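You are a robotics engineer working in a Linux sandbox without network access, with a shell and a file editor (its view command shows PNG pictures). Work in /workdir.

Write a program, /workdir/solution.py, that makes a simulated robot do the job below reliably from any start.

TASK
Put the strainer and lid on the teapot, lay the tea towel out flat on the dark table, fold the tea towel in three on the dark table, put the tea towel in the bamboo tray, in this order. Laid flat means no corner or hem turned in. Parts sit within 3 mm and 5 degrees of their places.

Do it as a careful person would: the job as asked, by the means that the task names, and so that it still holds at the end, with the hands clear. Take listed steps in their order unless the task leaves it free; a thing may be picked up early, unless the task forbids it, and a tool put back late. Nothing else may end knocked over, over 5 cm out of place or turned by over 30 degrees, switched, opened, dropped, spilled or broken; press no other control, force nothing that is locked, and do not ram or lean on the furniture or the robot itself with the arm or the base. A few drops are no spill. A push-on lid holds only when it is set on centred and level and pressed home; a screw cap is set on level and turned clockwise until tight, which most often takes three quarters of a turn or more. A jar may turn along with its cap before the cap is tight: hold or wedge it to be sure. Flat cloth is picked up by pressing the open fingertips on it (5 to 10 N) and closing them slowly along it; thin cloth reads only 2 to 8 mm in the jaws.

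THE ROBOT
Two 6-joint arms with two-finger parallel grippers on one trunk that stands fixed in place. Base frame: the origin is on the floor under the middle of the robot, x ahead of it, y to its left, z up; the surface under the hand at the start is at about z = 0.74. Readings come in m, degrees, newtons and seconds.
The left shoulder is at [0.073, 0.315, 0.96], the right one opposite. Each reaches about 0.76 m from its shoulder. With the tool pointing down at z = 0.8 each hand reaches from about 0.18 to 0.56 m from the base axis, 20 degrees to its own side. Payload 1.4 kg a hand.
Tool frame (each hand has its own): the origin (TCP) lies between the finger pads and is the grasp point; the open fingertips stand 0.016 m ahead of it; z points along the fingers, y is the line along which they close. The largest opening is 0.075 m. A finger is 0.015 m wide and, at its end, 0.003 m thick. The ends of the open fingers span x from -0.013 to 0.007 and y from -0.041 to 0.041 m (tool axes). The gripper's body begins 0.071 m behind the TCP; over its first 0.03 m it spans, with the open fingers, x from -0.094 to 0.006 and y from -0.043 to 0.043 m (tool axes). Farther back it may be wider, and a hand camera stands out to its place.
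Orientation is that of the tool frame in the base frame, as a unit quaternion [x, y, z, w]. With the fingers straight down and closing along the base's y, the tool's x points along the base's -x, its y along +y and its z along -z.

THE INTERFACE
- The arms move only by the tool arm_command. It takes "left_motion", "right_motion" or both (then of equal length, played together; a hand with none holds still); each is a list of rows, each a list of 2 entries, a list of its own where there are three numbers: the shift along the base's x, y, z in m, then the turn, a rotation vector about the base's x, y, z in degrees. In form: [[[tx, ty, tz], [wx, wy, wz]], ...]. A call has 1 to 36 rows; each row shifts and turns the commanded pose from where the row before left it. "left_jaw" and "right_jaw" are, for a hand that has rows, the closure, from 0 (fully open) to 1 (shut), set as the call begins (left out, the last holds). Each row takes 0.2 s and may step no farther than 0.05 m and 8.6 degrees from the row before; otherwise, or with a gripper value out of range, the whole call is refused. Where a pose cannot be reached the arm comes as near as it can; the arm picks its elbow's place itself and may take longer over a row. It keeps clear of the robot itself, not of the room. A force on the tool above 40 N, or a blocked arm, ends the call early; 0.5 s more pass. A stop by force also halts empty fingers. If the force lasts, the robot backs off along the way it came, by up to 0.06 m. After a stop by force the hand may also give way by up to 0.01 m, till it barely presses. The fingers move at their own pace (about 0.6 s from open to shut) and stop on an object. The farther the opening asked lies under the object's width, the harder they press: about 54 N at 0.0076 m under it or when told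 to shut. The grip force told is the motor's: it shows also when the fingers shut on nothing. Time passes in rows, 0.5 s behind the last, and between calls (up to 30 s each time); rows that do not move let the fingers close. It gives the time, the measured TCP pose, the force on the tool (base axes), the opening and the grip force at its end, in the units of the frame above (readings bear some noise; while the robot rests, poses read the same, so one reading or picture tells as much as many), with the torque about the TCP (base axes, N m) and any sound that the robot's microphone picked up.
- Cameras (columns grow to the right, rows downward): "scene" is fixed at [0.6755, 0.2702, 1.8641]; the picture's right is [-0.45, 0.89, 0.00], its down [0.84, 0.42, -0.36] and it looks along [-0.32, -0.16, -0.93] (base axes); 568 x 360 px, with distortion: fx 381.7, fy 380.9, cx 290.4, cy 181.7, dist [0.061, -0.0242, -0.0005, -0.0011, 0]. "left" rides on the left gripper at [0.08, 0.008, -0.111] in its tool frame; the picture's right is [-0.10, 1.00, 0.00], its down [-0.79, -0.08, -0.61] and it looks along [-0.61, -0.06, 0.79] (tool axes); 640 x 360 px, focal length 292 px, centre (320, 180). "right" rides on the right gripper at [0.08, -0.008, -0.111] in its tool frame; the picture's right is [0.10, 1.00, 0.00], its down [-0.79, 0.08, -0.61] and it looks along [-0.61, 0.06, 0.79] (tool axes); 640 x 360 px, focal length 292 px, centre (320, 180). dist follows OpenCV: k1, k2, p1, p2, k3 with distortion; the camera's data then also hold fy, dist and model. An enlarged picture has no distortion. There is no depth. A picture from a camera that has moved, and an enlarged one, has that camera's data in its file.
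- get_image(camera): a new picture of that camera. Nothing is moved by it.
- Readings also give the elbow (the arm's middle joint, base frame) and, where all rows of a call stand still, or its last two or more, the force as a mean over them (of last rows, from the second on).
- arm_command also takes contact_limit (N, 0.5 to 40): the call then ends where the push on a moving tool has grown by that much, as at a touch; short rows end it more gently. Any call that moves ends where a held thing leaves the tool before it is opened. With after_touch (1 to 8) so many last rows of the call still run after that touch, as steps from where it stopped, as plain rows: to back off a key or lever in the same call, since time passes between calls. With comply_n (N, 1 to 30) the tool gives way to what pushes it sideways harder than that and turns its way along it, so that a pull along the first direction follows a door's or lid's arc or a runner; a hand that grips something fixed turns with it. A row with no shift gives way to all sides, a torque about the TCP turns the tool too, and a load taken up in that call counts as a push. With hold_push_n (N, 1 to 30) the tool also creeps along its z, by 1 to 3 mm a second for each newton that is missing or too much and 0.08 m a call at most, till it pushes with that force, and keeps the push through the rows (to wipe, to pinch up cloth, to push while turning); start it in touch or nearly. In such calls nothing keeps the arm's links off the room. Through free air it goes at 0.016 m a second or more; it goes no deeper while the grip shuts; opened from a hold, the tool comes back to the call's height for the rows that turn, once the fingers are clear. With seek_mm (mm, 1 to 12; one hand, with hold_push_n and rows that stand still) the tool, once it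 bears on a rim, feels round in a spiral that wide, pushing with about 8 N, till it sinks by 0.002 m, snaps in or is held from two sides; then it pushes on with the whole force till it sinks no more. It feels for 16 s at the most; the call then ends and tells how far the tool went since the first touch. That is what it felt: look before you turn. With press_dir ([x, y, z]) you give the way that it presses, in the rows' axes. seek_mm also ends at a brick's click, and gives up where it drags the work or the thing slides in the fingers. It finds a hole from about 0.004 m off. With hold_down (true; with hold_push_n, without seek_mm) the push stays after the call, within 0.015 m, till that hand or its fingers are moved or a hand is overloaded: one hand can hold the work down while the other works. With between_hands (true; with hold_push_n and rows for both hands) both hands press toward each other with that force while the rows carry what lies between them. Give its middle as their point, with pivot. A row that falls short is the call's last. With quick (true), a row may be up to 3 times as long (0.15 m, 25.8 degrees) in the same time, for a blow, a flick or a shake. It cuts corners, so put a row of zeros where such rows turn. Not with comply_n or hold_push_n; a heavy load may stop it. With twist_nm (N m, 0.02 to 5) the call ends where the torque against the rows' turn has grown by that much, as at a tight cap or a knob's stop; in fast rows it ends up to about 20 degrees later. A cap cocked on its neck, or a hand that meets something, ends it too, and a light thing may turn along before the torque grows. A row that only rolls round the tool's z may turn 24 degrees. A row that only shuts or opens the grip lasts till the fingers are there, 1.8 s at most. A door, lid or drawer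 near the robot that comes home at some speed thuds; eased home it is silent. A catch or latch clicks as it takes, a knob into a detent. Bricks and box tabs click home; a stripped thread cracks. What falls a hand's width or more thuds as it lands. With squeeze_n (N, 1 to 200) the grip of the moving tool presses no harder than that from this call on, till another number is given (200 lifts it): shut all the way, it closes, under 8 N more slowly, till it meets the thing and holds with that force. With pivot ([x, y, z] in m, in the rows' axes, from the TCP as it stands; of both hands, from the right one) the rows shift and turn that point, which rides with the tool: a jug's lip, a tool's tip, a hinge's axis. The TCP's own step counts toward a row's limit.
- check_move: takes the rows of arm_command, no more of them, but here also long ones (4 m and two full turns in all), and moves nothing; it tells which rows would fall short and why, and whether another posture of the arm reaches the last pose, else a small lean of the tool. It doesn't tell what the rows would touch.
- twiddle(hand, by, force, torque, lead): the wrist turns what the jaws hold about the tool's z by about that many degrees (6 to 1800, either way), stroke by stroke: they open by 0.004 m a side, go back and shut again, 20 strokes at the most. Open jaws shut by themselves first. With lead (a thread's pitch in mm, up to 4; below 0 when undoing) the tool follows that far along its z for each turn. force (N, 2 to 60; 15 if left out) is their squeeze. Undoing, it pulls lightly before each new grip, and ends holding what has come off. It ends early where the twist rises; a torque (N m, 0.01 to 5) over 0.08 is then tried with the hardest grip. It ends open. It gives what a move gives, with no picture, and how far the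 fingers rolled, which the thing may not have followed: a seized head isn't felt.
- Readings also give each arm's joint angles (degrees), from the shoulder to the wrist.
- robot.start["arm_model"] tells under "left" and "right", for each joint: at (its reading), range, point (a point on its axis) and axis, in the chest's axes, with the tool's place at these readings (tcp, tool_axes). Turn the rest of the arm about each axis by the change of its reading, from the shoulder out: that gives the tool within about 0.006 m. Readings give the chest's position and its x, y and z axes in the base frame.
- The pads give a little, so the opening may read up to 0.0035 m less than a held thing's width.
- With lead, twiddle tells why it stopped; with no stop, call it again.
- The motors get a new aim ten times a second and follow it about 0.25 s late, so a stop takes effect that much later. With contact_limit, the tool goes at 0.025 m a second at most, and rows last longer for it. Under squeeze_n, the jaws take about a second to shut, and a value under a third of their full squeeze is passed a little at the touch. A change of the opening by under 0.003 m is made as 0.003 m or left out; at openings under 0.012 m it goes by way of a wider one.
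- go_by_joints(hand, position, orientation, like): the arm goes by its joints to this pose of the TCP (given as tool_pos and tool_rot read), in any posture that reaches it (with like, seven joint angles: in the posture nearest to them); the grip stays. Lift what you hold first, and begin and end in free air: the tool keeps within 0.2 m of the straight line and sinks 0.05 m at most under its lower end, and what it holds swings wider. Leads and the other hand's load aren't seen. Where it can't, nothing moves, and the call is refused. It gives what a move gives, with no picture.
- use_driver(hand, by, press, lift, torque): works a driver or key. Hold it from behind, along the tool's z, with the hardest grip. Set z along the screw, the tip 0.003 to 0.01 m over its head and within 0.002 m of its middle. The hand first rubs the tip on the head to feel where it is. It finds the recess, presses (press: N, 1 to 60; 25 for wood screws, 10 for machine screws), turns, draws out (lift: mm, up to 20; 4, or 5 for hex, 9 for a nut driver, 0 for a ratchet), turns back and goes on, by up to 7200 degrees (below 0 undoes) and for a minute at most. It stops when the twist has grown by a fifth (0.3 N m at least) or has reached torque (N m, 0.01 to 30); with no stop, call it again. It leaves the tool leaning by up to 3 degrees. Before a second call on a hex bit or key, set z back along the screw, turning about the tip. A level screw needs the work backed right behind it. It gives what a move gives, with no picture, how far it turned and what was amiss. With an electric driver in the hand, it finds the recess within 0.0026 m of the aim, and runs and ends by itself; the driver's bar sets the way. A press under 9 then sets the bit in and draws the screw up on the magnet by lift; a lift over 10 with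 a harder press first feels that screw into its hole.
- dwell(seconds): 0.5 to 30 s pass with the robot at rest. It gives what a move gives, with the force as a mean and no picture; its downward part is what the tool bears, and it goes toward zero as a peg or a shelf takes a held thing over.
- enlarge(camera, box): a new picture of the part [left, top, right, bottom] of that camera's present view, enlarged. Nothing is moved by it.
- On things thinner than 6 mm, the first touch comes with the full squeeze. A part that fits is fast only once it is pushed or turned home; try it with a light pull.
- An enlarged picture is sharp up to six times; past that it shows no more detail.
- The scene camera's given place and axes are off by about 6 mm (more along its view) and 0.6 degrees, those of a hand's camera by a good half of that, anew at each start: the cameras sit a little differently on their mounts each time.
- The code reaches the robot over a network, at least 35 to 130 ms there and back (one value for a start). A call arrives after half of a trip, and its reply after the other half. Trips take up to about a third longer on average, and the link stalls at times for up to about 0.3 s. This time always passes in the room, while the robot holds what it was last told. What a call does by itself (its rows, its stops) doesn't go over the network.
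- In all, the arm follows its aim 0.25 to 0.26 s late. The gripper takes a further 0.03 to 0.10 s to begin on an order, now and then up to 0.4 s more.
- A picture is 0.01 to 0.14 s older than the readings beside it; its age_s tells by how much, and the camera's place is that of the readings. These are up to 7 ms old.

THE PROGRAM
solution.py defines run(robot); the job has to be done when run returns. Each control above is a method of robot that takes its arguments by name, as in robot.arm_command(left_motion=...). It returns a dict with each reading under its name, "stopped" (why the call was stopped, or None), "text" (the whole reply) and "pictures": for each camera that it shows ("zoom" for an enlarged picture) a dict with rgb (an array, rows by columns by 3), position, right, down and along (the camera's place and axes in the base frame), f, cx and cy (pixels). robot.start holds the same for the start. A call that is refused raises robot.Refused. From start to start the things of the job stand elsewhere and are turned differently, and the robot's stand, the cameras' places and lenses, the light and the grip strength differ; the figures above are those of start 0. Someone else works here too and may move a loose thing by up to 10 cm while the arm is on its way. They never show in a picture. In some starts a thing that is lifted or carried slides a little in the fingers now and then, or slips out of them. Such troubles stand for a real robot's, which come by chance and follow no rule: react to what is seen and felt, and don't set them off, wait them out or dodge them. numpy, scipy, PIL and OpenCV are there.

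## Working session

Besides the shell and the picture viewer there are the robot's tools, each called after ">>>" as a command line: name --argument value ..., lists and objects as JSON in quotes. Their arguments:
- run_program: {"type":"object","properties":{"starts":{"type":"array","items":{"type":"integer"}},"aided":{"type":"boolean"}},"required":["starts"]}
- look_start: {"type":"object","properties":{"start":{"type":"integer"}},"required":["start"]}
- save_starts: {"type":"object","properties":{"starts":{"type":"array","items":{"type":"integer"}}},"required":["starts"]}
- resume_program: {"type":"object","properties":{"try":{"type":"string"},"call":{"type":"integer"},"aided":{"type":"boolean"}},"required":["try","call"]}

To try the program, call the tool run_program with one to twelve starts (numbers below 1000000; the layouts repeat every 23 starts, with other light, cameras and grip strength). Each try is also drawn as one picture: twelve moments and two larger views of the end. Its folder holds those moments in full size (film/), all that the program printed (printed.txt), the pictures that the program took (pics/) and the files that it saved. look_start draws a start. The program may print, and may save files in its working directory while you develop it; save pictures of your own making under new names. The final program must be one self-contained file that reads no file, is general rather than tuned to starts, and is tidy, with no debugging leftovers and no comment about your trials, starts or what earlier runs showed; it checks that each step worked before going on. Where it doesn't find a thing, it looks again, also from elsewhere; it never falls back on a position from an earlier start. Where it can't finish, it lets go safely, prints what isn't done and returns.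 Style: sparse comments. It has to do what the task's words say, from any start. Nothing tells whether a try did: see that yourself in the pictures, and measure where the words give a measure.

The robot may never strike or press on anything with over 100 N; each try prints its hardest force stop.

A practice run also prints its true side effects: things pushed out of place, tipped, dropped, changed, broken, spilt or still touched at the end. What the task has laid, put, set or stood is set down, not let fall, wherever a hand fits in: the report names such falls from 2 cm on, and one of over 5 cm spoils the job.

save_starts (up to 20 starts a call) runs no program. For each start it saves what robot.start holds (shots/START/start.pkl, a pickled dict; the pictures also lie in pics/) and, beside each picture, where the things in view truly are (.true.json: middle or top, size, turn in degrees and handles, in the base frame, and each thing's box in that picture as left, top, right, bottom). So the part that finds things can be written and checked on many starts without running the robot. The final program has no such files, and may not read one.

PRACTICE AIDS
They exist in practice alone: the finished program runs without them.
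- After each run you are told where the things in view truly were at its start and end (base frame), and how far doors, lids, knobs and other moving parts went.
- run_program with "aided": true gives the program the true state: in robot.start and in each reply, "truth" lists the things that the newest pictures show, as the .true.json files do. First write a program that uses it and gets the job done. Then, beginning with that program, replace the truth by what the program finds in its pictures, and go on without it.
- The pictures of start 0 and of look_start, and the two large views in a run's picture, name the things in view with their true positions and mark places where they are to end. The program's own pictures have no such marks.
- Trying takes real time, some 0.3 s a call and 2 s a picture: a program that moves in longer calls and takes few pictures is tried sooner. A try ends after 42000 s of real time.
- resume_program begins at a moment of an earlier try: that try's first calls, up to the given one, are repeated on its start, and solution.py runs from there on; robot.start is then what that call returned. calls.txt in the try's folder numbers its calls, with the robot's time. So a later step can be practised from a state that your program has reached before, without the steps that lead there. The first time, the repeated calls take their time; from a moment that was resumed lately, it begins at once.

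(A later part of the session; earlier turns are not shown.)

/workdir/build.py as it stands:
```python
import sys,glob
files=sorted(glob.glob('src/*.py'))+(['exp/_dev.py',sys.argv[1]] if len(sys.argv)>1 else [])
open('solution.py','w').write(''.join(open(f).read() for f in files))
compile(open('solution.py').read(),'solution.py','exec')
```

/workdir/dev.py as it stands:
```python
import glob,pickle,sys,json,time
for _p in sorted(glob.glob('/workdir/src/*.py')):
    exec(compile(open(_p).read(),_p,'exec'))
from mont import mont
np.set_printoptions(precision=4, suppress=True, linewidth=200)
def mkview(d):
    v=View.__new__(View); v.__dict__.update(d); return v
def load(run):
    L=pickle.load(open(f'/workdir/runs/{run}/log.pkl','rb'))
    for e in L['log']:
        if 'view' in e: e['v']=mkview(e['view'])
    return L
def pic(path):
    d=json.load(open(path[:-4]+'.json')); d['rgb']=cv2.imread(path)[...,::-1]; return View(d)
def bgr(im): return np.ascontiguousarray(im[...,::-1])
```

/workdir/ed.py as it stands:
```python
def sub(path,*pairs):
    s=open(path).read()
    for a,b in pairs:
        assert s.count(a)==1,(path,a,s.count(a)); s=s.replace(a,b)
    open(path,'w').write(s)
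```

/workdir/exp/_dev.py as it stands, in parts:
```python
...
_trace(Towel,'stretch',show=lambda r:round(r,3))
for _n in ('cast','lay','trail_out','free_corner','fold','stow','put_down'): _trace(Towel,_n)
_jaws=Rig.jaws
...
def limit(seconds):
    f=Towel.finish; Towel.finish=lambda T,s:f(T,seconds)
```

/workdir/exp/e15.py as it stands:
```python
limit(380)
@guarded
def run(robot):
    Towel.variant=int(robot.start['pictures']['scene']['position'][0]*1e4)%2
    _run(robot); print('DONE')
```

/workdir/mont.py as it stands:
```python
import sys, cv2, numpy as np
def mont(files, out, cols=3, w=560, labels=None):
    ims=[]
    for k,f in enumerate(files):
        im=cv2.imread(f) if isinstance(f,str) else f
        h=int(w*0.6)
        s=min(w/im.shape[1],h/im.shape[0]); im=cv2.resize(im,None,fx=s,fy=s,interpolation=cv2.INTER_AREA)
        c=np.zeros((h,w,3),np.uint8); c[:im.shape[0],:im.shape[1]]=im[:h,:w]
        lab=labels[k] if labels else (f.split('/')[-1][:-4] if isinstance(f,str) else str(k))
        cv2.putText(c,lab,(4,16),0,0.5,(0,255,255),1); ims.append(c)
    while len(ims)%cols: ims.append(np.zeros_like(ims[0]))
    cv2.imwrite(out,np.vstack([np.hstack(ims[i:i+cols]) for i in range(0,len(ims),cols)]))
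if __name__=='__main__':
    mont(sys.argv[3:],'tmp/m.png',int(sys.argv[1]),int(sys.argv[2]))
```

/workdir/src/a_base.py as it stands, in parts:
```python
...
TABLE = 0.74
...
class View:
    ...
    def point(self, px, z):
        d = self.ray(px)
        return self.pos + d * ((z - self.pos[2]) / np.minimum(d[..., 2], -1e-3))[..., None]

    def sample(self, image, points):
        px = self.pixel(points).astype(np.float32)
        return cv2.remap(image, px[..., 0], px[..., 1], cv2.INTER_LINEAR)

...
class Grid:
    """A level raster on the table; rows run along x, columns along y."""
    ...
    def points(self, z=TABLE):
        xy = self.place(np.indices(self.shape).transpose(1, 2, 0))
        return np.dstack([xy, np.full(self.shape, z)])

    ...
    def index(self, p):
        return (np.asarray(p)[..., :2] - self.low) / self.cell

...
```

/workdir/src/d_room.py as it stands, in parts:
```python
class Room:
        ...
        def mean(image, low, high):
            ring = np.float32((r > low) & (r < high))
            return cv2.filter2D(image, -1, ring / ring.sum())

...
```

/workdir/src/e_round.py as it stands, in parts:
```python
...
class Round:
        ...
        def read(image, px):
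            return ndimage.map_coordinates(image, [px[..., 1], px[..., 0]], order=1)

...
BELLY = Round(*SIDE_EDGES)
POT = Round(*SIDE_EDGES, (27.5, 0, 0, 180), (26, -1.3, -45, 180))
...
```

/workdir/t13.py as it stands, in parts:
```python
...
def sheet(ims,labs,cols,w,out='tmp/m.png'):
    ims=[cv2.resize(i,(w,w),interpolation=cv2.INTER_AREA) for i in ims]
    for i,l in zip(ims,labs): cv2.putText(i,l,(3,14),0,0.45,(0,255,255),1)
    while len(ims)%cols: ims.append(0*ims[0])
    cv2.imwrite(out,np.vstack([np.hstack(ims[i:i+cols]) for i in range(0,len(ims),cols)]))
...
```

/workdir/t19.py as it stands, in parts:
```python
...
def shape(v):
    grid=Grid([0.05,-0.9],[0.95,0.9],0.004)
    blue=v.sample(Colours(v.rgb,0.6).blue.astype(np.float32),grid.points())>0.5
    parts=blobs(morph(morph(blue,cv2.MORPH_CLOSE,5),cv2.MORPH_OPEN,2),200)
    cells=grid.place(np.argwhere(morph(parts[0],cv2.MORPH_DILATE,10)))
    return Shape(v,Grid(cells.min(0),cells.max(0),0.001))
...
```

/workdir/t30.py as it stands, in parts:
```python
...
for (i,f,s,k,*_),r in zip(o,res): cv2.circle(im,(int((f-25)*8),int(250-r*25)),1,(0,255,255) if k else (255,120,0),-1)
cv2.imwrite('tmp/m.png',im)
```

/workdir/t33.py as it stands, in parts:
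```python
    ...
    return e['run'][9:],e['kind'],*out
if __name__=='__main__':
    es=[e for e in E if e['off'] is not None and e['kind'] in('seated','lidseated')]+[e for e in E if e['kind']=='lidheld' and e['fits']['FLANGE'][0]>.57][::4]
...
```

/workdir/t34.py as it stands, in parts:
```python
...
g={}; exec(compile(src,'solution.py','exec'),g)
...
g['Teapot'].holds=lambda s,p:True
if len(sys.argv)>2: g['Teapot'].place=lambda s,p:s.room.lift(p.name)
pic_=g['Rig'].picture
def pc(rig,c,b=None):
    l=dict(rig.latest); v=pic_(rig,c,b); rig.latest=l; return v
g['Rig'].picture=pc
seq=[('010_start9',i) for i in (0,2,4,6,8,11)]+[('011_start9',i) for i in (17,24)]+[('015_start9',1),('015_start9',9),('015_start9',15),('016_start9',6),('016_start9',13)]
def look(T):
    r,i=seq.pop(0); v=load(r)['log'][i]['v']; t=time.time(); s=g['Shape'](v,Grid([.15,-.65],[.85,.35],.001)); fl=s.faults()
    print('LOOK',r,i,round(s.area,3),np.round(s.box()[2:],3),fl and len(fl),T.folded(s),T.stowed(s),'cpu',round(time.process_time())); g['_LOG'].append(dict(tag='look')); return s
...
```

```bash
cd /workdir && python3 - <<'E'
s=open('t34.py').read()
s=s.replace("def look(T):","""if len(sys.argv)>2:
    seq=[('011_start9',24),('015_start9',1),('016_start9',6),('016_start9',13),('016_start9',13)]
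    g['Shape'].faults=lambda s:[] if s.area>.12 else None; g['Towel'].lies_ready=lambda T,s:True; g['Towel'].folded=lambda T,s:s.area<.045; g['Towel'].stowed=lambda T,s:len(seq)<2
def look(T):""")
open('t34.py','w').write(s)
E
for s in 9 7 20 4; do rm -f tmp/moves.txt; python3 t34.py $s x 2>&1 | cut -c1-150 | grep -v LOOK | tail -12; done; tail -22 tmp/moves.txt | cut -c1-170
```

```text
    SHUT l z=0.728 F=-0 lean=10 open=38 w=8.0 
    SHUT r z=0.727 F=-0 lean=12 open=38 w=8.0 
   fold -> True t 29.20000000000001
    SHUT r z=0.718 F=-0 lean=0 open=75 w=8.0 1
[pinched] t=39.000000000000014  | r: [ 0.35  -0.124  0.718] F=[-0. -1. -0.] w=8.0
[hung] t=41.600000000000016  | r: [ 0.363 -0.067  1.06 ] F=[-0. -1. -0.] w=8.0
   lay -> None t 49.00000000000002
   stow -> True t 49.00000000000002
DONE
    SHUT l z=0.728 F=-0 lean=10 open=38 w=8.0 
    SHUT r z=0.727 F=0 lean=12 open=38 w=8.0 
   fold -> True t 29.200000000000006
    SHUT r z=0.718 F=0 lean=0 open=75 w=8.0 1
[pinched] t=39.000000000000014  | r: [ 0.35  -0.124  0.718] F=[-0. -0.  0.] w=8.0
[hung] t=41.600000000000016  | r: [ 0.363 -0.067  1.06 ] F=[-0. -0.  0.] w=8.0
   lay -> None t 49.60000000000002
   stow -> True t 49.60000000000002
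DONE
    SHUT l z=0.728 F=-0 lean=10 open=38 w=8.0 
    SHUT r z=0.727 F=0 lean=12 open=38 w=8.0 
   fold -> True t 29.00000000000001
    SHUT r z=0.718 F=0 lean=0 open=75 w=8.0 1
[pinched] t=38.80000000000002  | r: [ 0.35  -0.124  0.718] F=[-0.  0.  0.] w=8.0
[hung] t=41.40000000000002  | r: [ 0.363 -0.067  1.06 ] F=[-0.  0.  0.] w=8.0
   lay -> None t 49.00000000000003
   stow -> True t 49.00000000000003
DONE
    SHUT l z=0.728 F=0 lean=10 open=38 w=8.0 
    SHUT r z=0.727 F=0 lean=12 open=38 w=8.0 
   fold -> True t 29.20000000000001
    SHUT r z=0.718 F=0 lean=0 open=75 w=8.0 0
[pinched] t=40.60000000000001  | r: [ 0.348 -0.124  0.718] F=[0. 0. 0.] w=8.0
[hung] t=43.20000000000001  | r: [ 0.363 -0.069  1.06 ] F=[0. 0. 0.] w=8.0
   lay -> None t 50.600000000000016
   stow -> True t 50.600000000000016
DONE
18 t=10 n=12 | r tip=[ 0.195 -0.534  0.97 ] lag=[-0. -0.  0.] z=[ 0.  0. -1.] F=[0. 0. 0.] w=75.0/0 
19 t=11 n=1 | l tip=[0.441 0.122 0.884] lag=[-0.  0.  0.] z=[ 0. -0. -1.] F=[-0.  0.  0.] w=75.0/0 
20 t=14 n=12 | l tip=[0.195 0.534 0.97 ] lag=[-0.  0.  0.] z=[ 0. -0. -1.] F=[-0.  0.  0.] w=75.0/0 
21 t=18 n=16 | l tip=[0.278 0.151 0.86 ] lag=[0. 0. 0.] z=[ 0.1 -0.1 -1. ] F=[-0.  0.  0.] w=37.5/0 | r tip=[ 0.247 -0.114  0.86 ] lag=[0. 0. 0.] z=[-0.2 -0.  -1. ] F=[0.
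24 t=19 n=3 | l tip=[0.278 0.151 0.77 ] lag=[0. 0. 0.] z=[ 0.1 -0.1 -1. ] F=[-0.  0.  0.] w=37.5/0 | r tip=[ 0.247 -0.114  0.77 ] lag=[ 0.  0. -0.] z=[-0.2 -0.  -1. ] F=[
25 t=20 n=3 | l tip=[0.27  0.157 0.728] lag=[0. 0. 0.] z=[ 0.1 -0.1 -1. ] F=[-0.  0.  0.] w=37.5/0 | r tip=[ 0.247 -0.116  0.727] lag=[ 0. -0.  0.] z=[-0.2 -0.  -1. ] F=[
26 t=21 n=2 | l tip=[0.27  0.157 0.728] lag=[ 0. -0. -0.] z=[ 0.1 -0.1 -1. ] F=[-0.  0.  0.] w=8.0/0 | r tip=[ 0.247 -0.116  0.727] lag=[-0.  0. -0.] z=[-0.2 -0.  -1. ] F
27 t=23 n=8 | l tip=[0.286 0.147 0.985] lag=[ 0. -0. -0.] z=[ 0.3 -0.2 -0.9] F=[-0.  0.  0.] w=8.0/0 | r tip=[ 0.254 -0.112  0.985] lag=[-0.  0. -0.] z=[ 0.   0.2 -1. ] F
28 t=27 n=18 | l tip=[0.443 0.139 0.758] lag=[ 0. -0. -0.] z=[-0.  -0.2 -1. ] F=[-0.  0.  0.] w=8.0/0 | r tip=[ 0.414 -0.121  0.758] lag=[ 0. -0.  0.] z=[-0.3  0.1 -0.9] 
29 t=28 n=1 | l tip=[0.443 0.139 0.758] lag=[0. 0. 0.] z=[-0.  -0.2 -1. ] F=[-0.  0.  0.] w=52.5/0 | r tip=[ 0.414 -0.121  0.758] lag=[-0. -0. -0.] z=[-0.3  0.1 -0.9] F=[
30 t=29 n=2 | l tip=[0.443 0.139 0.808] lag=[0. 0. 0.] z=[-0.  -0.2 -1. ] F=[-0.  0.  0.] w=52.5/0 | r tip=[ 0.414 -0.121  0.808] lag=[0. 0. 0.] z=[-0.3  0.1 -0.9] F=[0. 
31 t=33 n=14 | l tip=[0.195 0.534 0.97 ] lag=[-0.  0. -0.] z=[-0. -0. -1.] F=[-0.  0.  0.] w=52.5/0 | r tip=[ 0.195 -0.534  0.97 ] lag=[-0.  0.  0.] z=[ 0.  0. -1.] F=[0.
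32 t=37 n=19 | r tip=[ 0.359 -0.119  0.86 ] lag=[ 0.  0. -0.] z=[ 0.  0. -1.] F=[0. 0. 0.] w=75.0/0 
34 t=38 n=3 | r tip=[ 0.359 -0.119  0.77 ] lag=[0. 0. 0.] z=[-0.  0. -1.] F=[0. 0. 0.] w=75.0/0 
35 t=40 n=4 | r tip=[ 0.348 -0.124  0.718] lag=[0. 0. 0.] z=[-0.  0. -1.] F=[0. 0. 0.] w=75.0/0 
36 t=41 n=2 | r tip=[ 0.348 -0.124  0.718] lag=[-0. -0.  0.] z=[-0.  0. -1.] F=[0. 0. 0.] w=8.0/0 
38 t=43 n=10 | r tip=[ 0.363 -0.069  1.06 ] lag=[-0. -0.  0.] z=[ 0.4  0.3 -0.9] F=[0. 0. 0.] w=8.0/0 
40 t=46 n=10 | r tip=[ 0.628 -0.352  1.056] lag=[-0.  0.  0.] z=[ 0.8 -0.1 -0.6] F=[0. 0. 0.] w=8.0/0 
42 t=49 n=12 | r tip=[ 0.288 -0.352  0.754] lag=[0. 0. 0.] z=[-0.  0. -1.] F=[0. 0. 0.] w=8.0/0 
43 t=50 n=1 | r tip=[ 0.288 -0.352  0.754] lag=[-0.  0.  0.] z=[-0.  0. -1.] F=[0. 0. 0.] w=52.5/0 
44 t=51 n=2 | r tip=[ 0.288 -0.352  0.804] lag=[0. 0. 0.] z=[-0.  0. -1.] F=[0. 0. 0.] w=52.5/0 
45 t=53 n=8 | r tip=[ 0.195 -0.534  0.97 ] lag=[-0.  0.  0.] z=[ 0.  0. -1.] F=[0. 0. 0.] w=52.5/0 
```

```bash
cd /workdir
python3 build.py exp/e15.py
```

```text
(no output)
```

>>> run_program --starts '[230,231,233,234,235,237,239,242,245,249,250,251]' --aided true

```text
start 230: the program ran to its end; ended at 392 s after 242 calls; force stops 1, the hardest at 40 N; side effects: none; picture: runs/019_start230/film.png
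truly, at the start (base frame, m): teapot middle [0.397, 0.52, 0.778], turned 62.0 degrees; tea strainer middle [0.283, 0.29, 0.77], turned -4.0 degrees; teapot lid middle [0.353, 0.19, 0.757], turned -62.0 degrees; tea towel middle [0.385, -0.03, 0.76], its own corners [[0.403, 0.072, 0.741], [0.347, 0.009, 0.741], [0.399, -0.177, 0.741], [0.389, -0.053, 0.796]], 18% lying open; dark table top [0.485, 0.05, 0.74], turned -90.0 degrees; towel tray top [0.41, -0.31, 0.746], turned -90.0 degrees; bamboo tray middle [0.41, -0.31, 0.751], turned -90.0 degrees
truly, at the end (base frame, m): teapot middle [0.397, 0.52, 0.778], turned 62.0 degrees; tea strainer middle [0.397, 0.521, 0.796], turned 36.0 degrees; teapot lid middle [0.397, 0.521, 0.836], turned -7.0 degrees; tea towel middle [0.337, -0.054, 0.756], its own corners [[0.334, 0.079, 0.742], [0.349, 0.112, 0.76], [0.397, -0.102, 0.741], [0.354, -0.25, 0.748]], 35% lying open; dark table top [0.485, 0.05, 0.74], turned -90.0 degrees; towel tray top [0.411, -0.315, 0.746], turned -89.0 degrees; bamboo tray middle [0.411, -0.315, 0.751], turned -89.0 degrees

start 231: the program ran to its end; ended at 123 s after 86 calls; force stops 2, the hardest at 40 N; side effects: none; picture: runs/019_start231/film.png
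truly, at the start (base frame, m): teapot middle [0.631, 0.135, 0.778], turned -13.0 degrees; tea strainer middle [0.478, 0.173, 0.77], turned -76.0 degrees; teapot lid middle [0.316, 0.149, 0.757], turned -171.0 degrees; tea towel middle [0.547, -0.109, 0.762], its own corners [[0.523, 0.007, 0.741], [0.498, -0.094, 0.741], [0.626, -0.219, 0.741], [0.519, -0.168, 0.767]], 17% lying open; dark table top [0.535, -0.1, 0.74], turned -90.0 degrees; towel tray top [0.46, -0.46, 0.746], turned -90.0 degrees; bamboo tray middle [0.46, -0.46, 0.751], turned -90.0 degrees
truly, at the end (base frame, m): teapot middle [0.631, 0.135, 0.778], turned -13.0 degrees; tea strainer middle [0.416, 0.206, 0.767], turned -108.0 degrees; teapot lid middle [0.316, 0.149, 0.757], turned -171.0 degrees; tea towel middle [0.547, -0.109, 0.762], its own corners [[0.523, 0.007, 0.741], [0.498, -0.094, 0.741], [0.626, -0.219, 0.741], [0.519, -0.168, 0.767]], 17% lying open; dark table top [0.535, -0.1, 0.74], turned -90.0 degrees; towel tray top [0.46, -0.46, 0.746], turned -90.0 degrees; bamboo tray middle [0.46, -0.46, 0.751], turned -90.0 degrees

start 233: the program ran to its end; ended at 395 s after 272 calls; force stops 1, the hardest at 52 N; side effects: none; picture: runs/019_start233/film.png
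truly, at the start (base frame, m): teapot middle [0.515, 0.146, 0.778], turned 26.0 degrees; tea strainer middle [0.33, 0.282, 0.77], turned -81.0 degrees; teapot lid middle [0.29, 0.1, 0.757], turned -6.0 degrees; tea towel middle [0.441, -0.167, 0.76], its own corners [[0.389, -0.057, 0.741], [0.378, -0.156, 0.741], [0.543, -0.269, 0.741], [0.427, -0.234, 0.755]], 18% lying open; dark table top [0.485, -0.1, 0.74], turned -90.0 degrees; towel tray top [0.41, -0.46, 0.746], turned -90.0 degrees; bamboo tray middle [0.41, -0.46, 0.751], turned -90.0 degrees
truly, at the end (base frame, m): teapot middle [0.514, 0.145, 0.778], turned 23.0 degrees; tea strainer middle [0.517, 0.146, 0.796], turned -98.0 degrees; teapot lid middle [0.517, 0.148, 0.836], turned 15.0 degrees; tea towel middle [0.45, -0.073, 0.742], its own corners [[0.58, 0.088, 0.741], [0.612, -0.206, 0.745], [0.26, -0.228, 0.741], [0.272, 0.044, 0.741]], 88% lying open; dark table top [0.485, -0.1, 0.74], turned -90.0 degrees; towel tray top [0.413, -0.463, 0.746], turned -90.0 degrees; bamboo tray middle [0.413, -0.463, 0.751], turned -90.0 degrees

start 234: the program ran to its end; ended at 385 s after 233 calls; force stops 2, the hardest at 40 N; side effects: none; picture: runs/019_start234/film.png
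truly, at the start (base frame, m): teapot middle [0.627, 0.152, 0.778], turned -147.0 degrees; tea strainer middle [0.264, 0.209, 0.77], turned -7.0 degrees; teapot lid middle [0.258, 0.448, 0.757], turned 89.0 degrees; tea towel middle [0.482, -0.056, 0.765], its own corners [[0.423, 0.041, 0.741], [0.407, -0.034, 0.741], [0.576, -0.152, 0.741], [0.44, -0.115, 0.756]], 18% lying open; dark table top [0.485, 0.0, 0.74], turned -90.0 degrees; towel tray top [0.41, -0.36, 0.746], turned -90.0 degrees; bamboo tray middle [0.41, -0.36, 0.751], turned -90.0 degrees
truly, at the end (base frame, m): teapot middle [0.627, 0.152, 0.778], turned -147.0 degrees; tea strainer middle [0.628, 0.151, 0.796], turned 74.0 degrees; teapot lid middle [0.628, 0.151, 0.836], turned -37.0 degrees; tea towel middle [0.342, -0.052, 0.751], its own corners [[0.355, -0.292, 0.747], [0.366, -0.141, 0.743], [0.357, 0.17, 0.752], [0.355, 0.057, 0.741]], 38% lying open; dark table top [0.485, 0.0, 0.74], turned -90.0 degrees; towel tray top [0.41, -0.36, 0.746], turned -90.0 degrees; bamboo tray middle [0.41, -0.36, 0.751], turned -90.0 degrees

start 235: the program ran to its end; ended at 92 s after 73 calls; force stops 0; side effects: none; picture: runs/019_start235/film.png
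truly, at the start (base frame, m): teapot middle [0.444, 0.345, 0.778], turned -73.0 degrees; tea strainer middle [0.366, 0.5, 0.77], turned -106.0 degrees; teapot lid middle [0.297, 0.207, 0.757], turned 71.0 degrees; tea towel middle [0.473, -0.055, 0.762], its own corners [[0.435, 0.053, 0.741], [0.428, -0.029, 0.741], [0.561, -0.152, 0.741], [0.434, -0.084, 0.772]], 19% lying open; dark table top [0.485, 0.0, 0.74], turned -90.0 degrees; towel tray top [0.41, -0.36, 0.746], turned -90.0 degrees; bamboo tray middle [0.41, -0.36, 0.751], turned -90.0 degrees
truly, at the end (base frame, m): teapot middle [0.444, 0.345, 0.778], turned -73.0 degrees; tea strainer middle [0.427, 0.511, 0.767], turned -159.0 degrees; teapot lid middle [0.297, 0.207, 0.757], turned 71.0 degrees; tea towel middle [0.473, -0.055, 0.762], its own corners [[0.435, 0.053, 0.741], [0.428, -0.029, 0.741], [0.561, -0.152, 0.741], [0.434, -0.084, 0.772]], 19% lying open; dark table top [0.485, 0.0, 0.74], turned -90.0 degrees; towel tray top [0.41, -0.36, 0.746], turned -90.0 degrees; bamboo tray middle [0.41, -0.36, 0.751], turned -90.0 degrees

start 237: the program ran to its end; ended at 387 s after 232 calls; force stops 0; side effects: none; picture: runs/019_start237/film.png
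truly, at the start (base frame, m): teapot middle [0.58, 0.322, 0.778], turned -98.0 degrees; tea strainer middle [0.404, 0.474, 0.77], turned 50.0 degrees; teapot lid middle [0.349, 0.188, 0.757], turned 42.0 degrees; tea towel middle [0.478, -0.124, 0.762], its own corners [[0.418, -0.014, 0.741], [0.454, -0.118, 0.741], [0.582, -0.204, 0.741], [0.447, -0.163, 0.783]], 20% lying open; dark table top [0.585, -0.05, 0.74], turned -90.0 degrees; towel tray top [0.51, -0.41, 0.746], turned -90.0 degrees
truly, at the end (base frame, m): teapot middle [0.58, 0.322, 0.778], turned -98.0 degrees; tea strainer middle [0.58, 0.321, 0.796], turned 29.0 degrees; teapot lid middle [0.581, 0.321, 0.836], turned 67.0 degrees; tea towel middle [0.435, -0.113, 0.745], its own corners [[0.356, 0.134, 0.749], [0.538, -0.027, 0.741], [0.399, -0.358, 0.747], [0.592, -0.2, 0.741]], 57% lying open; dark table top [0.585, -0.05, 0.74], turned -90.0 degrees; towel tray top [0.509, -0.409, 0.746], turned -90.0 degrees; bamboo tray middle [0.509, -0.409, 0.751], turned -90.0 degrees

start 239: the program ran to its end; ended at 400 s after 262 calls; force stops 0; side effects: none; picture: runs/019_start239/film.png
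truly, at the start (base frame, m): teapot middle [0.554, 0.345, 0.778], turned -81.0 degrees; tea strainer middle [0.321, 0.429, 0.77], turned -38.0 degrees; teapot lid middle [0.366, 0.245, 0.757], turned -143.0 degrees; tea towel middle [0.456, -0.076, 0.761], its own corners [[0.382, 0.016, 0.741], [0.395, -0.081, 0.741], [0.566, -0.156, 0.744], [0.476, -0.155, 0.765]], 19% lying open; dark table top [0.535, 0.0, 0.74], turned -90.0 degrees; towel tray top [0.46, -0.36, 0.746], turned -90.0 degrees; bamboo tray middle [0.46, -0.36, 0.751], turned -90.0 degrees
truly, at the end (base frame, m): teapot middle [0.554, 0.345, 0.778], turned -81.0 degrees; tea strainer middle [0.556, 0.344, 0.796], turned -59.0 degrees; teapot lid middle [0.557, 0.345, 0.836], turned -128.0 degrees; tea towel middle [0.484, -0.006, 0.742], its own corners [[0.277, 0.138, 0.75], [0.28, -0.148, 0.741], [0.66, -0.153, 0.741], [0.69, 0.142, 0.741]], 96% lying open; dark table top [0.535, 0.0, 0.74], turned -90.0 degrees; towel tray top [0.46, -0.36, 0.746], turned -90.0 degrees; bamboo tray middle [0.46, -0.36, 0.751], turned -90.0 degrees

start 242: the program ran to its end; ended at 403 s after 263 calls; force stops 0; side effects: none; picture: runs/019_start242/film.png
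truly, at the start (base frame, m): teapot middle [0.49, 0.407, 0.778], turned 12.0 degrees; tea strainer middle [0.342, 0.326, 0.77], turned -11.0 degrees; teapot lid middle [0.372, 0.233, 0.757], turned -165.0 degrees; tea towel middle [0.615, 0.039, 0.761], its own corners [[0.574, 0.143, 0.741], [0.556, 0.051, 0.741], [0.708, -0.053, 0.743], [0.584, -0.029, 0.764]], 19% lying open; dark table top [0.585, 0.05, 0.74], turned -90.0 degrees; towel tray top [0.51, -0.31, 0.746], turned -90.0 degrees; bamboo tray middle [0.51, -0.31, 0.751], turned -90.0 degrees
truly, at the end (base frame, m): teapot middle [0.49, 0.407, 0.778], turned 12.0 degrees; teapot lid middle [0.49, 0.407, 0.836], turned -175.0 degrees; tea towel middle [0.462, 0.022, 0.743], its own corners [[0.592, 0.232, 0.745], [0.388, 0.212, 0.745], [0.394, -0.175, 0.757], [0.597, -0.184, 0.742]], 80% lying open; dark table top [0.585, 0.05, 0.74], turned -90.0 degrees; towel tray top [0.518, -0.317, 0.746], turned -87.0 degrees; bamboo tray middle [0.518, -0.317, 0.751], turned -87.0 degrees

start 245: the program ran to its end; ended at 90 s after 73 calls; force stops 0; side effects: none; picture: runs/019_start245/film.png
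truly, at the start (base frame, m): teapot middle [0.602, 0.08, 0.778], turned -109.0 degrees; tea strainer middle [0.311, 0.132, 0.77], turned 75.0 degrees; teapot lid middle [0.32, 0.002, 0.757], turned -153.0 degrees; tea towel middle [0.434, -0.233, 0.76], its own corners [[0.439, -0.114, 0.741], [0.392, -0.198, 0.741], [0.461, -0.378, 0.741], [0.444, -0.258, 0.781]], 18% lying open; dark table top [0.535, -0.15, 0.74], turned -90.0 degrees; towel tray top [0.46, -0.51, 0.746], turned -90.0 degrees
truly, at the end (base frame, m): teapot middle [0.602, 0.08, 0.778], turned -109.0 degrees; tea strainer middle [0.365, 0.061, 0.767], turned 128.0 degrees; teapot lid middle [0.32, 0.002, 0.757], turned -153.0 degrees; tea towel middle [0.434, -0.233, 0.76], its own corners [[0.439, -0.114, 0.741], [0.392, -0.198, 0.741], [0.461, -0.378, 0.741], [0.444, -0.258, 0.781]], 18% lying open; dark table top [0.535, -0.15, 0.74], turned -90.0 degrees; towel tray top [0.46, -0.51, 0.746], turned -90.0 degrees; bamboo tray middle [0.46, -0.51, 0.751], turned -90.0 degrees
  c /= stddev[:, None]
  c /= stddev[None, :]

start 249: the program ran to its end; ended at 91 s after 78 calls; force stops 0; side effects: none; picture: runs/019_start249/film.png
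truly, at the start (base frame, m): teapot middle [0.418, 0.429, 0.778], turned 109.0 degrees; tea strainer middle [0.273, 0.386, 0.77], turned -90.0 degrees; teapot lid middle [0.207, 0.267, 0.757], turned -14.0 degrees; tea towel middle [0.484, 0.036, 0.76], its own corners [[0.416, 0.13, 0.741], [0.422, 0.039, 0.741], [0.595, -0.034, 0.741], [0.469, -0.028, 0.758]], 18% lying open; dark table top [0.485, 0.0, 0.74], turned -90.0 degrees; towel tray top [0.41, -0.36, 0.746], turned -90.0 degrees; bamboo tray middle [0.41, -0.36, 0.751], turned -90.0 degrees
truly, at the end (base frame, m): teapot middle [0.418, 0.429, 0.778], turned 109.0 degrees; tea strainer middle [0.428, 0.428, 0.833], turned -107.0 degrees; teapot lid middle [0.207, 0.267, 0.757], turned -14.0 degrees; tea towel middle [0.484, 0.036, 0.76], its own corners [[0.416, 0.13, 0.741], [0.422, 0.039, 0.741], [0.595, -0.034, 0.741], [0.469, -0.028, 0.758]], 18% lying open; dark table top [0.485, 0.0, 0.74], turned -90.0 degrees; towel tray top [0.41, -0.36, 0.746], turned -90.0 degrees; bamboo tray middle [0.41, -0.36, 0.751], turned -90.0 degrees

start 250: the program ran to its end; ended at 392 s after 241 calls; force stops 2, the hardest at 75 N; side effects: none; picture: runs/019_start250/film.png
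truly, at the start (base frame, m): teapot middle [0.388, 0.026, 0.778], turned 160.0 degrees; tea strainer middle [0.521, 0.212, 0.77], turned -148.0 degrees; teapot lid middle [0.302, 0.284, 0.757], turned -72.0 degrees; tea towel middle [0.383, -0.236, 0.763], its own corners [[0.35, -0.123, 0.741], [0.316, -0.198, 0.741], [0.47, -0.331, 0.741], [0.35, -0.278, 0.768]], 18% lying open; dark table top [0.485, -0.15, 0.74], turned -90.0 degrees; towel tray top [0.41, -0.51, 0.746], turned -90.0 degrees; bamboo tray middle [0.41, -0.51, 0.751], turned -90.0 degrees
truly, at the end (base frame, m): teapot middle [0.388, 0.026, 0.778], turned 160.0 degrees; tea strainer middle [0.387, 0.027, 0.796], turned -177.0 degrees; teapot lid middle [0.387, 0.027, 0.836], turned -131.0 degrees; tea towel middle [0.337, -0.313, 0.752], its own corners [[0.259, -0.087, 0.744], [0.403, -0.3, 0.753], [0.517, -0.468, 0.753], [0.31, -0.477, 0.769]], 38% lying open; dark table top [0.485, -0.15, 0.74], turned -90.0 degrees; towel tray top [0.408, -0.518, 0.746], turned -91.0 degrees; bamboo tray middle [0.408, -0.518, 0.751], turned -91.0 degrees

start 251: the program ran to its end; ended at 402 s after 243 calls; force stops 0; side effects: none; picture: runs/019_start251/film.png
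truly, at the start (base frame, m): teapot middle [0.468, 0.095, 0.778], turned -16.0 degrees; tea strainer middle [0.414, 0.454, 0.77], turned 95.0 degrees; teapot lid middle [0.401, 0.255, 0.757], turned 0.0 degrees; tea towel middle [0.509, -0.153, 0.761], its own corners [[0.428, -0.064, 0.741], [0.457, -0.166, 0.741], [0.625, -0.223, 0.741], [0.499, -0.21, 0.789]], 21% lying open; dark table top [0.585, -0.1, 0.74], turned -90.0 degrees; towel tray top [0.51, -0.46, 0.746], turned -90.0 degrees
truly, at the end (base frame, m): teapot middle [0.468, 0.095, 0.778], turned -16.0 degrees; tea strainer middle [0.469, 0.095, 0.796], turned 46.0 degrees; teapot lid middle [0.468, 0.095, 0.836], turned 10.0 degrees; tea towel middle [0.457, -0.195, 0.745], its own corners [[0.292, -0.008, 0.75], [0.519, -0.004, 0.746], [0.624, -0.378, 0.747], [0.335, -0.394, 0.747]], 90% lying open; dark table top [0.585, -0.1, 0.74], turned -90.0 degrees; towel tray top [0.5, -0.46, 0.746], turned -90.0 degrees; bamboo tray middle [0.5, -0.46, 0.751], turned -90.0 degrees
```

```bash
cd /workdir; for s in 231 235 245 249; do echo == $s; head -22 runs/019_start$s/log.txt | cut -c1-170 | grep -v "^ *{" ; done
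```

```text
== 231
      find STRAINER [ 1.6  2.  -1.6] [-0.4 -0.2] 0.89 
      find STRAINER [-0.9 -0.2  0. ] [-0.5 -0.2] 0.93 
    SHUT l z=0.794 F=2 lean=38 open=75 w=56.9 
   take -> [0.4827 0.1858 0.7984] t 29.9
   align MISHAP t 32.2
   put_on MISHAP t 32.2
   survey -> None t 37.0
   TEA survey t 37.0 ('apot', [0.631, 0.135, 0.778], 0) ('iner', [0.416, 0.206, 0.767], 84) (' lid', [0.316, 0.149, 0.757], 0)
      find STRAINER [0.6 0.6 0.3] [ 0.3 -1. ] 0.36 NONE
   take MISHAP t 46.0
   put_on MISHAP t 46.0
   survey -> None t 52.5
   TEA survey t 52.5 ('apot', [0.631, 0.135, 0.778], 0) ('iner', [0.416, 0.206, 0.767], 84) (' lid', [0.316, 0.149, 0.757], 0)
      find FLANGE [-14.7   3.5   1.7] [-0.5 -0.1] 0.56 
      find FLANGE [-8.7  3.9 -1.7] [-0.6  0.3] 0.7 
      find FLANGE [-2.4  1.2  0.7] [-0.4  0.1] 0.73 
      find FLANGE [0.3 1.7 0.1] [-0.5  0.1] 0.72 
    SHUT l z=0.823 F=-1 lean=38 open=75 w=0.0 
   take MISHAP t 71.0
   put_on MISHAP t 71.0
== 235
      find STRAINER [ 13.2 -10.8   4.4] [ 0.3 -0.7] 0.39 NONE
   take MISHAP t 28.0
   put_on MISHAP t 28.0
   survey -> None t 29.9
   TEA survey t 29.9 ('apot', [0.444, 0.345, 0.778], 0) ('iner', [0.439, 0.485, 0.77], 0) (' lid', [0.297, 0.207, 0.757], 0)
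      find STRAINER [-1.9 -3.   1.2] [ 0.1 -0. ] 0.76 
      find STRAINER [-0.  -0.3 -0.3] [ 0.2 -0.3] 0.75 
      find STRAINER [0.1 0.3 0.8] [-0.1 -0.3] 0.76 
      find STRAINER [0.  0.1 0.1] [-0.2 -0.2] 0.77 
    SHUT l z=0.793 F=-1 lean=0 open=75 w=55.4 
   take -> [0.4362 0.4892 0.8018] t 41.4
   align MISHAP t 44.4
   put_on MISHAP t 44.4
   survey -> None t 47.8
   TEA survey t 47.8 ('apot', [0.444, 0.345, 0.778], 0) ('iner', [0.427, 0.511, 0.767], 84) (' lid', [0.297, 0.207, 0.757], 0)
   move_aside -> None t 47.8
      find STRAINER [10.1 14.2  2. ] [-4.6 -1. ] 0.11 NONE
   take MISHAP t 53.6
   put_on MISHAP t 53.6
   survey -> None t 58.2
== 245
      find STRAINER [-0.6  3.1  0.8] [-0.2  0.1] 0.85 
      find STRAINER [-0.4  0.3  0.1] [-0.1  0.1] 0.93 
      find STRAINER [-0.1 -0.   0.2] [-0.2  0.1] 0.93 
      find STRAINER [ 0.  -0.1  0.1] [-0.2  0.1] 0.94 
    SHUT l z=0.795 F=1 lean=30 open=75 w=56.3 
   take -> [0.3168 0.1452 0.8011] t 31.7
   align MISHAP t 34.5
   put_on MISHAP t 34.5
   survey -> None t 38.9
   TEA survey t 38.9 ('apot', [0.602, 0.08, 0.778], 0) ('iner', [0.365, 0.061, 0.767], 84) (' lid', [0.32, 0.002, 0.757], 0)
   move_aside -> None t 38.9
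      find STRAINER [ 22.6 -13.    0.9] [1.  0.1] 0.26 NONE
   take MISHAP t 45.0
   put_on MISHAP t 45.0
   survey -> None t 48.9
   TEA survey t 48.9 ('apot', [0.602, 0.08, 0.778], 0) ('iner', [0.365, 0.061, 0.767], 84) (' lid', [0.32, 0.002, 0.757], 0)
      find STRAINER [ 9.  15.3  5.9] [-1.7 -0.7] 0.23 NONE
   take MISHAP t 54.2
   put_on MISHAP t 54.2
   survey -> None t 58.0
== 249
      find STRAINER [-4.2 15.8 -0.8] [-0.4 -0.2] 0.56 
      find STRAINER [-3.5  2.9 -4.4] [ 0.3 -0. ] 0.57 
      find STRAINER [-2.1 -2.1 -5.1] [-0.3 -0.2] 0.57 
      find STRAINER [-0.1 -0.1  0.3] [-0.6  0.2] 0.55 
    SHUT l z=0.782 F=-2 lean=0 open=75 w=0.0 
   take MISHAP t 37.4
   put_on MISHAP t 37.4
   survey -> None t 39.5
   TEA survey t 39.5 ('apot', [0.418, 0.429, 0.778], 0) ('iner', [0.319, 0.464, 0.77], 0) (' lid', [0.207, 0.267, 0.757], 0)
      find STRAINER [-1.8  1.1 -1.3] [0.1 0.1] 0.82 
      find STRAINER [-0.4  0.6  0.1] [ 0.  -0.3] 0.8 
      find STRAINER [-0.3  0.4  0.1] [ 0.  -0.2] 0.81 
    SHUT l z=0.792 F=0 lean=0 open=75 w=55.4 
   take -> [0.3155 0.4561 0.7989] t 48.4
   align MISHAP t 51.9
   put_on MISHAP t 51.9
   survey -> None t 55.2
   TEA survey t 55.2 ('apot', [0.418, 0.429, 0.778], 0) ('iner', [0.428, 0.428, 0.833], 44) (' lid', [0.207, 0.267, 0.757], 0)
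      find FLANGE [ 0.2  0.  -1. ] [-0.3  0.2] 0.49 NONE
   take MISHAP t 61.2
```

```bash
cd /workdir && for s in 231 235 245 249; do echo == $s; grep -n "" runs/019_start$s/moves.txt | awk -F: '$1>6' | cut -d: -f2- | grep -A2 "w=5[0-9].[0-9]/2" | head -4 | cut -c1-220; done; grep -c MISHAP runs/019*/log.txt; grep -h "align MISHAP" runs/019*/log.txt | wc -l; grep -h "align MISHAP" runs/018*/log.txt | wc -l; python3 mont.py 2 780 runs/019_start231/film.png runs/019_start249/film.png
```

```text
== 231
24 t=30 n=3 | l tip=[0.483 0.186 0.792] lag=[ 2. -0.  3.] z=[ 0.6 -0.2 -0.8] F=[-0. -0.  1.] w=56.9/28 
25 t=32 n=9 | l tip=[0.548 0.168 0.891] lag=[ 87. -21. -10.] z=[ 0.6 -0.2 -0.8] F=[-2.  1.  2.] w=26.9/0 STOP stopped in row 6 (left hand): the held thing left the tool; the commanded pose is now the measured one
27 t=37 n=14 | l tip=[0.195 0.533 0.969] lag=[-0.  1.  1.] z=[-0.  0. -1.] F=[2. 1. 1.] w=0.8/0 
== 235
36 t=41 n=3 | l tip=[0.435 0.487 0.793] lag=[2. 1. 3.] z=[ 0. -0. -1.] F=[ 2.  1. -0.] w=55.4/26 
37 t=44 n=8 | l tip=[0.44  0.403 0.89 ] lag=[  1. -58. -11.] z=[ 0.  0. -1.] F=[7. 2. 1.] w=10.8/0 STOP stopped in row 6 (left hand): the held thing left the tool; the commanded pose is now the measured one !!heard: thud
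39 t=48 n=12 | l tip=[0.229 0.683 0.97 ] lag=[ 3. -1. -3.] z=[ 0.1  0.  -1. ] F=[-4. -9. -5.] w=0.0/14 | r tip=[ 0.232 -0.683  0.971] lag=[-1. -5.  1.] z=[-0.1 -0.2 -1. ] F=[-6.  9. -5.] w=75.0/0  !!right hand out of rea
== 245
== 249
41 t=48 n=3 | l tip=[0.316 0.455 0.791] lag=[ 0.  1. -0.] z=[ 0. -0. -1.] F=[ 1. -0.  0.] w=55.4/29 
42 t=52 n=7 | l tip=[0.412 0.42  0.88 ] lag=[ 3. -2. -0.] z=[-0. -0. -1.] F=[-8. -4. -1.] w=2.3/0 STOP stopped in row 7 (left hand): the held thing left the tool; the commanded pose is now the measured one
44 t=55 n=10 | l tip=[0.232 0.682 0.967] lag=[-1.  3.  1.] z=[ 0.   0.1 -1. ] F=[-1. -5. -2.] w=0.0/38 | r tip=[ 0.233 -0.689  0.967] lag=[-2.  4.  2.] z=[ 0.  -0.1 -1. ] F=[-2.  2. -1.] w=75.0/0  !!left hand out of reac
runs/019_start230/log.txt:0
runs/019_start231/log.txt:14
runs/019_start233/log.txt:0
runs/019_start234/log.txt:4
runs/019_start235/log.txt:14
runs/019_start237/log.txt:0
runs/019_start239/log.txt:0
runs/019_start242/log.txt:2
runs/019_start245/log.txt:15
runs/019_start249/log.txt:14
runs/019_start250/log.txt:0
runs/019_start251/log.txt:0
4
1
```

```bash
cd /workdir && grep -H "left the tool" runs/*/moves.txt | sed 's/; the commanded.*//' | cut -c6-230; grep -H -B3 "align MISHAP" runs/018*/log.txt | cut -c1-150; grep -H "STOP" runs/019*/moves.txt | grep -v "left the tool" | sed 's/; the commanded.*//; s/lag=[^]]*]//g' | cut -c10-300
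```

```text
018_start19/moves.txt:58 n=13 dt=1.9 | l tip=[0.28  0.239 0.865] lag=[132. 217.  -6.] z=[ 0.  0. -1.] F=[ 0.  0. -1.] w=0.0/8 STOP stopped in row 5 (left hand): the held thing left the tool
019_start231/moves.txt:25 t=32 n=9 | l tip=[0.548 0.168 0.891] lag=[ 87. -21. -10.] z=[ 0.6 -0.2 -0.8] F=[-2.  1.  2.] w=26.9/0 STOP stopped in row 6 (left hand): the held thing left the tool
019_start233/moves.txt:171 t=226 n=2 | l tip=[0.282 0.026 0.746] lag=[  1.  -1. -23.] z=[-0. -0. -1.] F=[ 1. -0. 14.] w=3.0/6 | r tip=[ 0.278 -0.33   0.739] lag=[ -1.  -1. -10.] z=[-0. -0. -1.] F=[ 0. -0. 10.] w=0.9/52 STOP s
019_start235/moves.txt:37 t=44 n=8 | l tip=[0.44  0.403 0.89 ] lag=[  1. -58. -11.] z=[ 0.  0. -1.] F=[7. 2. 1.] w=10.8/0 STOP stopped in row 6 (left hand): the held thing left the tool
019_start245/moves.txt:30 t=34 n=13 | l tip=[0.489 0.109 0.895] lag=[118. -23. -12.] z=[ 0.4 -0.3 -0.9] F=[-1.  2.  2.] w=20.5/0 STOP stopped in row 9 (left hand): the held thing left the tool
019_start249/moves.txt:42 t=52 n=7 | l tip=[0.412 0.42  0.88 ] lag=[ 3. -2. -0.] z=[-0. -0. -1.] F=[-8. -4. -1.] w=2.3/0 STOP stopped in row 7 (left hand): the held thing left the tool
runs/018_start19/log.txt-      find LID (array([0.1, 0.1, 0.2]), array([0.3, 0.1])) 0.8 117
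runs/018_start19/log.txt-    SHUT l z=0.762 F=-0 lean=0 open=75 w=16.4 
runs/018_start19/log.txt-   take -> [0.2705 0.2172 0.7518] t 70.7
runs/018_start19/log.txt:   align MISHAP
start230/moves.txt:205 t=329 n=3 | l tip=[0.339 0.25  0.738]  z=[-0. -0. -1.] F=[ 0. -1.  1.] w=37.0/0 | r tip=[ 0.31  -0.173  0.761]  z=[-0. -0. -1.] F=[1. 1. 1.] w=37.7/0 STOP stopped in row 3 (left hand): the force on the tool passed its limit at 40 N (the readings are from after the sto
start231/moves.txt:53 t=79 n=22 | l tip=[ 0.274 -0.385  0.912]  z=[ 0.2 -0.9 -0.5] F=[-2.  4. -0.] w=74.9/0 STOP stopped in row 20 (left hand): the force on the tool passed its limit at 40 N (the readings are from after the stop) (hand on the other arm)
start231/moves.txt:83 t=122 n=28 | l tip=[ 0.306 -0.43   0.935]  z=[ 0.3 -1.  -0. ] F=[-2.  9. -1.] w=74.5/1 STOP stopped in row 22 (left hand): the force on the tool passed its limit at 40 N (the readings are from after the stop) (hand on the other arm)
start233/moves.txt:243 t=351 n=2 | l tip=[ 0.276 -0.016  0.749]  z=[ 0.1 -0.4 -0.9] F=[ 0. -0. 13.] w=3.7/51 | r tip=[ 0.282 -0.235  0.744]  z=[ 0.3  0.3 -0.9] F=[-6. -1. 29.] w=2.5/52 STOP stopped in row 1 (right hand): the force on the tool passed its limit at 52 N (the readings are from 
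start234/moves.txt:157 t=242 n=3 | l tip=[0.326 0.125 0.742]  z=[-0.  0. -1.] F=[ 0.  1. -1.] w=37.8/0 | r tip=[ 0.371 -0.29   0.744]  z=[ 0.  0. -1.] F=[ 2. -0.  0.] w=37.8/0 STOP stopped in row 3 (right hand): the force on the tool passed its limit at 40 N (the readings are from after the
start234/moves.txt:168 t=260 n=3 | l tip=[0.328 0.119 0.743]  z=[ 0.  0. -1.] F=[-0. -1. -1.] w=37.2/0 | r tip=[ 0.371 -0.292  0.744]  z=[-0.  0. -1.] F=[ 2. -1. -0.] w=37.5/0 STOP stopped in row 3 (right hand): the force on the tool passed its limit at 40 N (the readings are from after the
start237/moves.txt:106 t=142 n=36 | l tip=[0.61  0.067 0.909]  z=[ 0.1 -0.8 -0.5] F=[ 1. -0.  0.] w=37.2/0 | r tip=[0.344 0.081 0.911]  z=[ 0.1  0.1 -1. ] F=[3. 4. 2.] w=37.1/0 STOP stopped in row 36 (left hand): the arm was blocked (arm near the other arm)
start250/moves.txt:138 t=208 n=19 | l tip=[ 0.239 -0.098  0.928]  z=[ 0.1 -0.2 -1. ] F=[ 2. -3.  1.] w=37.2/0 | r tip=[ 0.465 -0.206  0.931]  z=[ 0.1  0.1 -1. ] F=[3. 1. 1.] w=37.4/0 STOP stopped in row 18 (left hand): the arm was blocked (arm near the other arm)
start250/moves.txt:154 t=234 n=2 | l tip=[ 0.232 -0.129  0.743]  z=[ 0. -0. -1.] F=[ 3. -7.  9.] w=2.2/57 | r tip=[ 0.52  -0.388  0.742]  z=[ 0.2 -0.  -1. ] F=[-1. -0. 15.] w=0.0/42 STOP stopped in row 1 (right hand): the force on the tool passed its limit at 75 N (the readings are from aft
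start250/moves.txt:192 t=297 n=4 | l tip=[ 0.254 -0.118  0.746]  z=[ 0. -0. -1.] F=[-0.  1. -1.] w=37.6/0 | r tip=[ 0.352 -0.558  0.744]  z=[ 0. -0. -1.] F=[-0. -0.  0.] w=37.4/0 STOP stopped in row 4 (right hand): the force on the tool passed its limit at 40 N (the readings are from after 
```

```bash
cd /workdir && cat > sheet.py <<'E'
# python3 sheet.py RUNNO starts... : ortho views (robot at bottom, +y left) with picks; env W (px), C (columns), R (a:b looks)
from dev import *
import os
def ortho(e,cell):
    mid=(e['room']['ends'].mean() if 'room' in e else 0)
    G=Grid((0.17,mid-.55),(0.8,mid+.33),cell); im=bgr(e['v'].sample(e['v'].rgb,G.points(0.743))).copy()
    ix=lambda p:tuple(int(round(a)) for a in G.index(p)[::-1])
    for h,c in e.get('pick',{}).items(): cv2.circle(im,ix(c[0]+c[1]*0.015),int(0.016/cell),(0,0,255) if h=='right' else (0,255,0),2)
    return np.ascontiguousarray(im[::-1,::-1])
def crop(e,W):
    t=e.get('truth'); v=e['v']; c=v.point(np.array(v.rgb.shape[1::-1])/2,TABLE)[:2]
    G=Grid(c-[.26,.29],c+[.26,.29],.58/W); im=bgr(v.sample(v.rgb,G.points(0.743))).copy(); ix=lambda p:tuple(int(round(a)) for a in G.index(p)[::-1])
    for h,k in e.get('pick',{}).items(): cv2.circle(im,ix(k[0]+k[1]*0.015),int(0.018/G.cell),(0,0,255) if h=='right' else (0,255,0),2)
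    return cv2.resize(np.ascontiguousarray(im[::-1,::-1]),(W,int(W*.9)))
if __name__=='__main__':
    run=sys.argv[1]; rows=[]; W=int(os.environ.get('W',170)); C=int(os.environ.get('C',11)); R=slice(*[int(x) if x else None for x in os.environ.get('R',':').split(':')])
    for s in sys.argv[2:]:
        ims=[]
        for i,e in list(enumerate(e for e in load(f'{run}_start{s}')['log'] if e['tag']=='look'))[R]:
            im=crop(e,W); t=e.get('truth'); did=''.join(w[0] if w!='free_corner' else 'C' for w in e.get('did','').split()).replace('lt','t')
            cv2.putText(im,f"{s}.{i} {t['lies_open'] if t else ''} {did}",(3,12),0,0.42,(0,255,255),1); ims.append(im)
        for i in range(0,len(ims),C): rows.append(np.hstack((ims[i:i+C]+[0*ims[0]]*C)[:C]))
    cv2.imwrite('tmp/m.png',np.vstack(rows))
E
for s in 230 233 234 237 239 242 250 251; do grep -c "^LOOK" runs/019_start$s/log.txt; done | tr '\n' ' '; W=160 C=12 R=:12 python3 sheet.py 019 230 233 234 237 239 242 250 251
```

```text
12 10 10 12 12 12 13 12 
```

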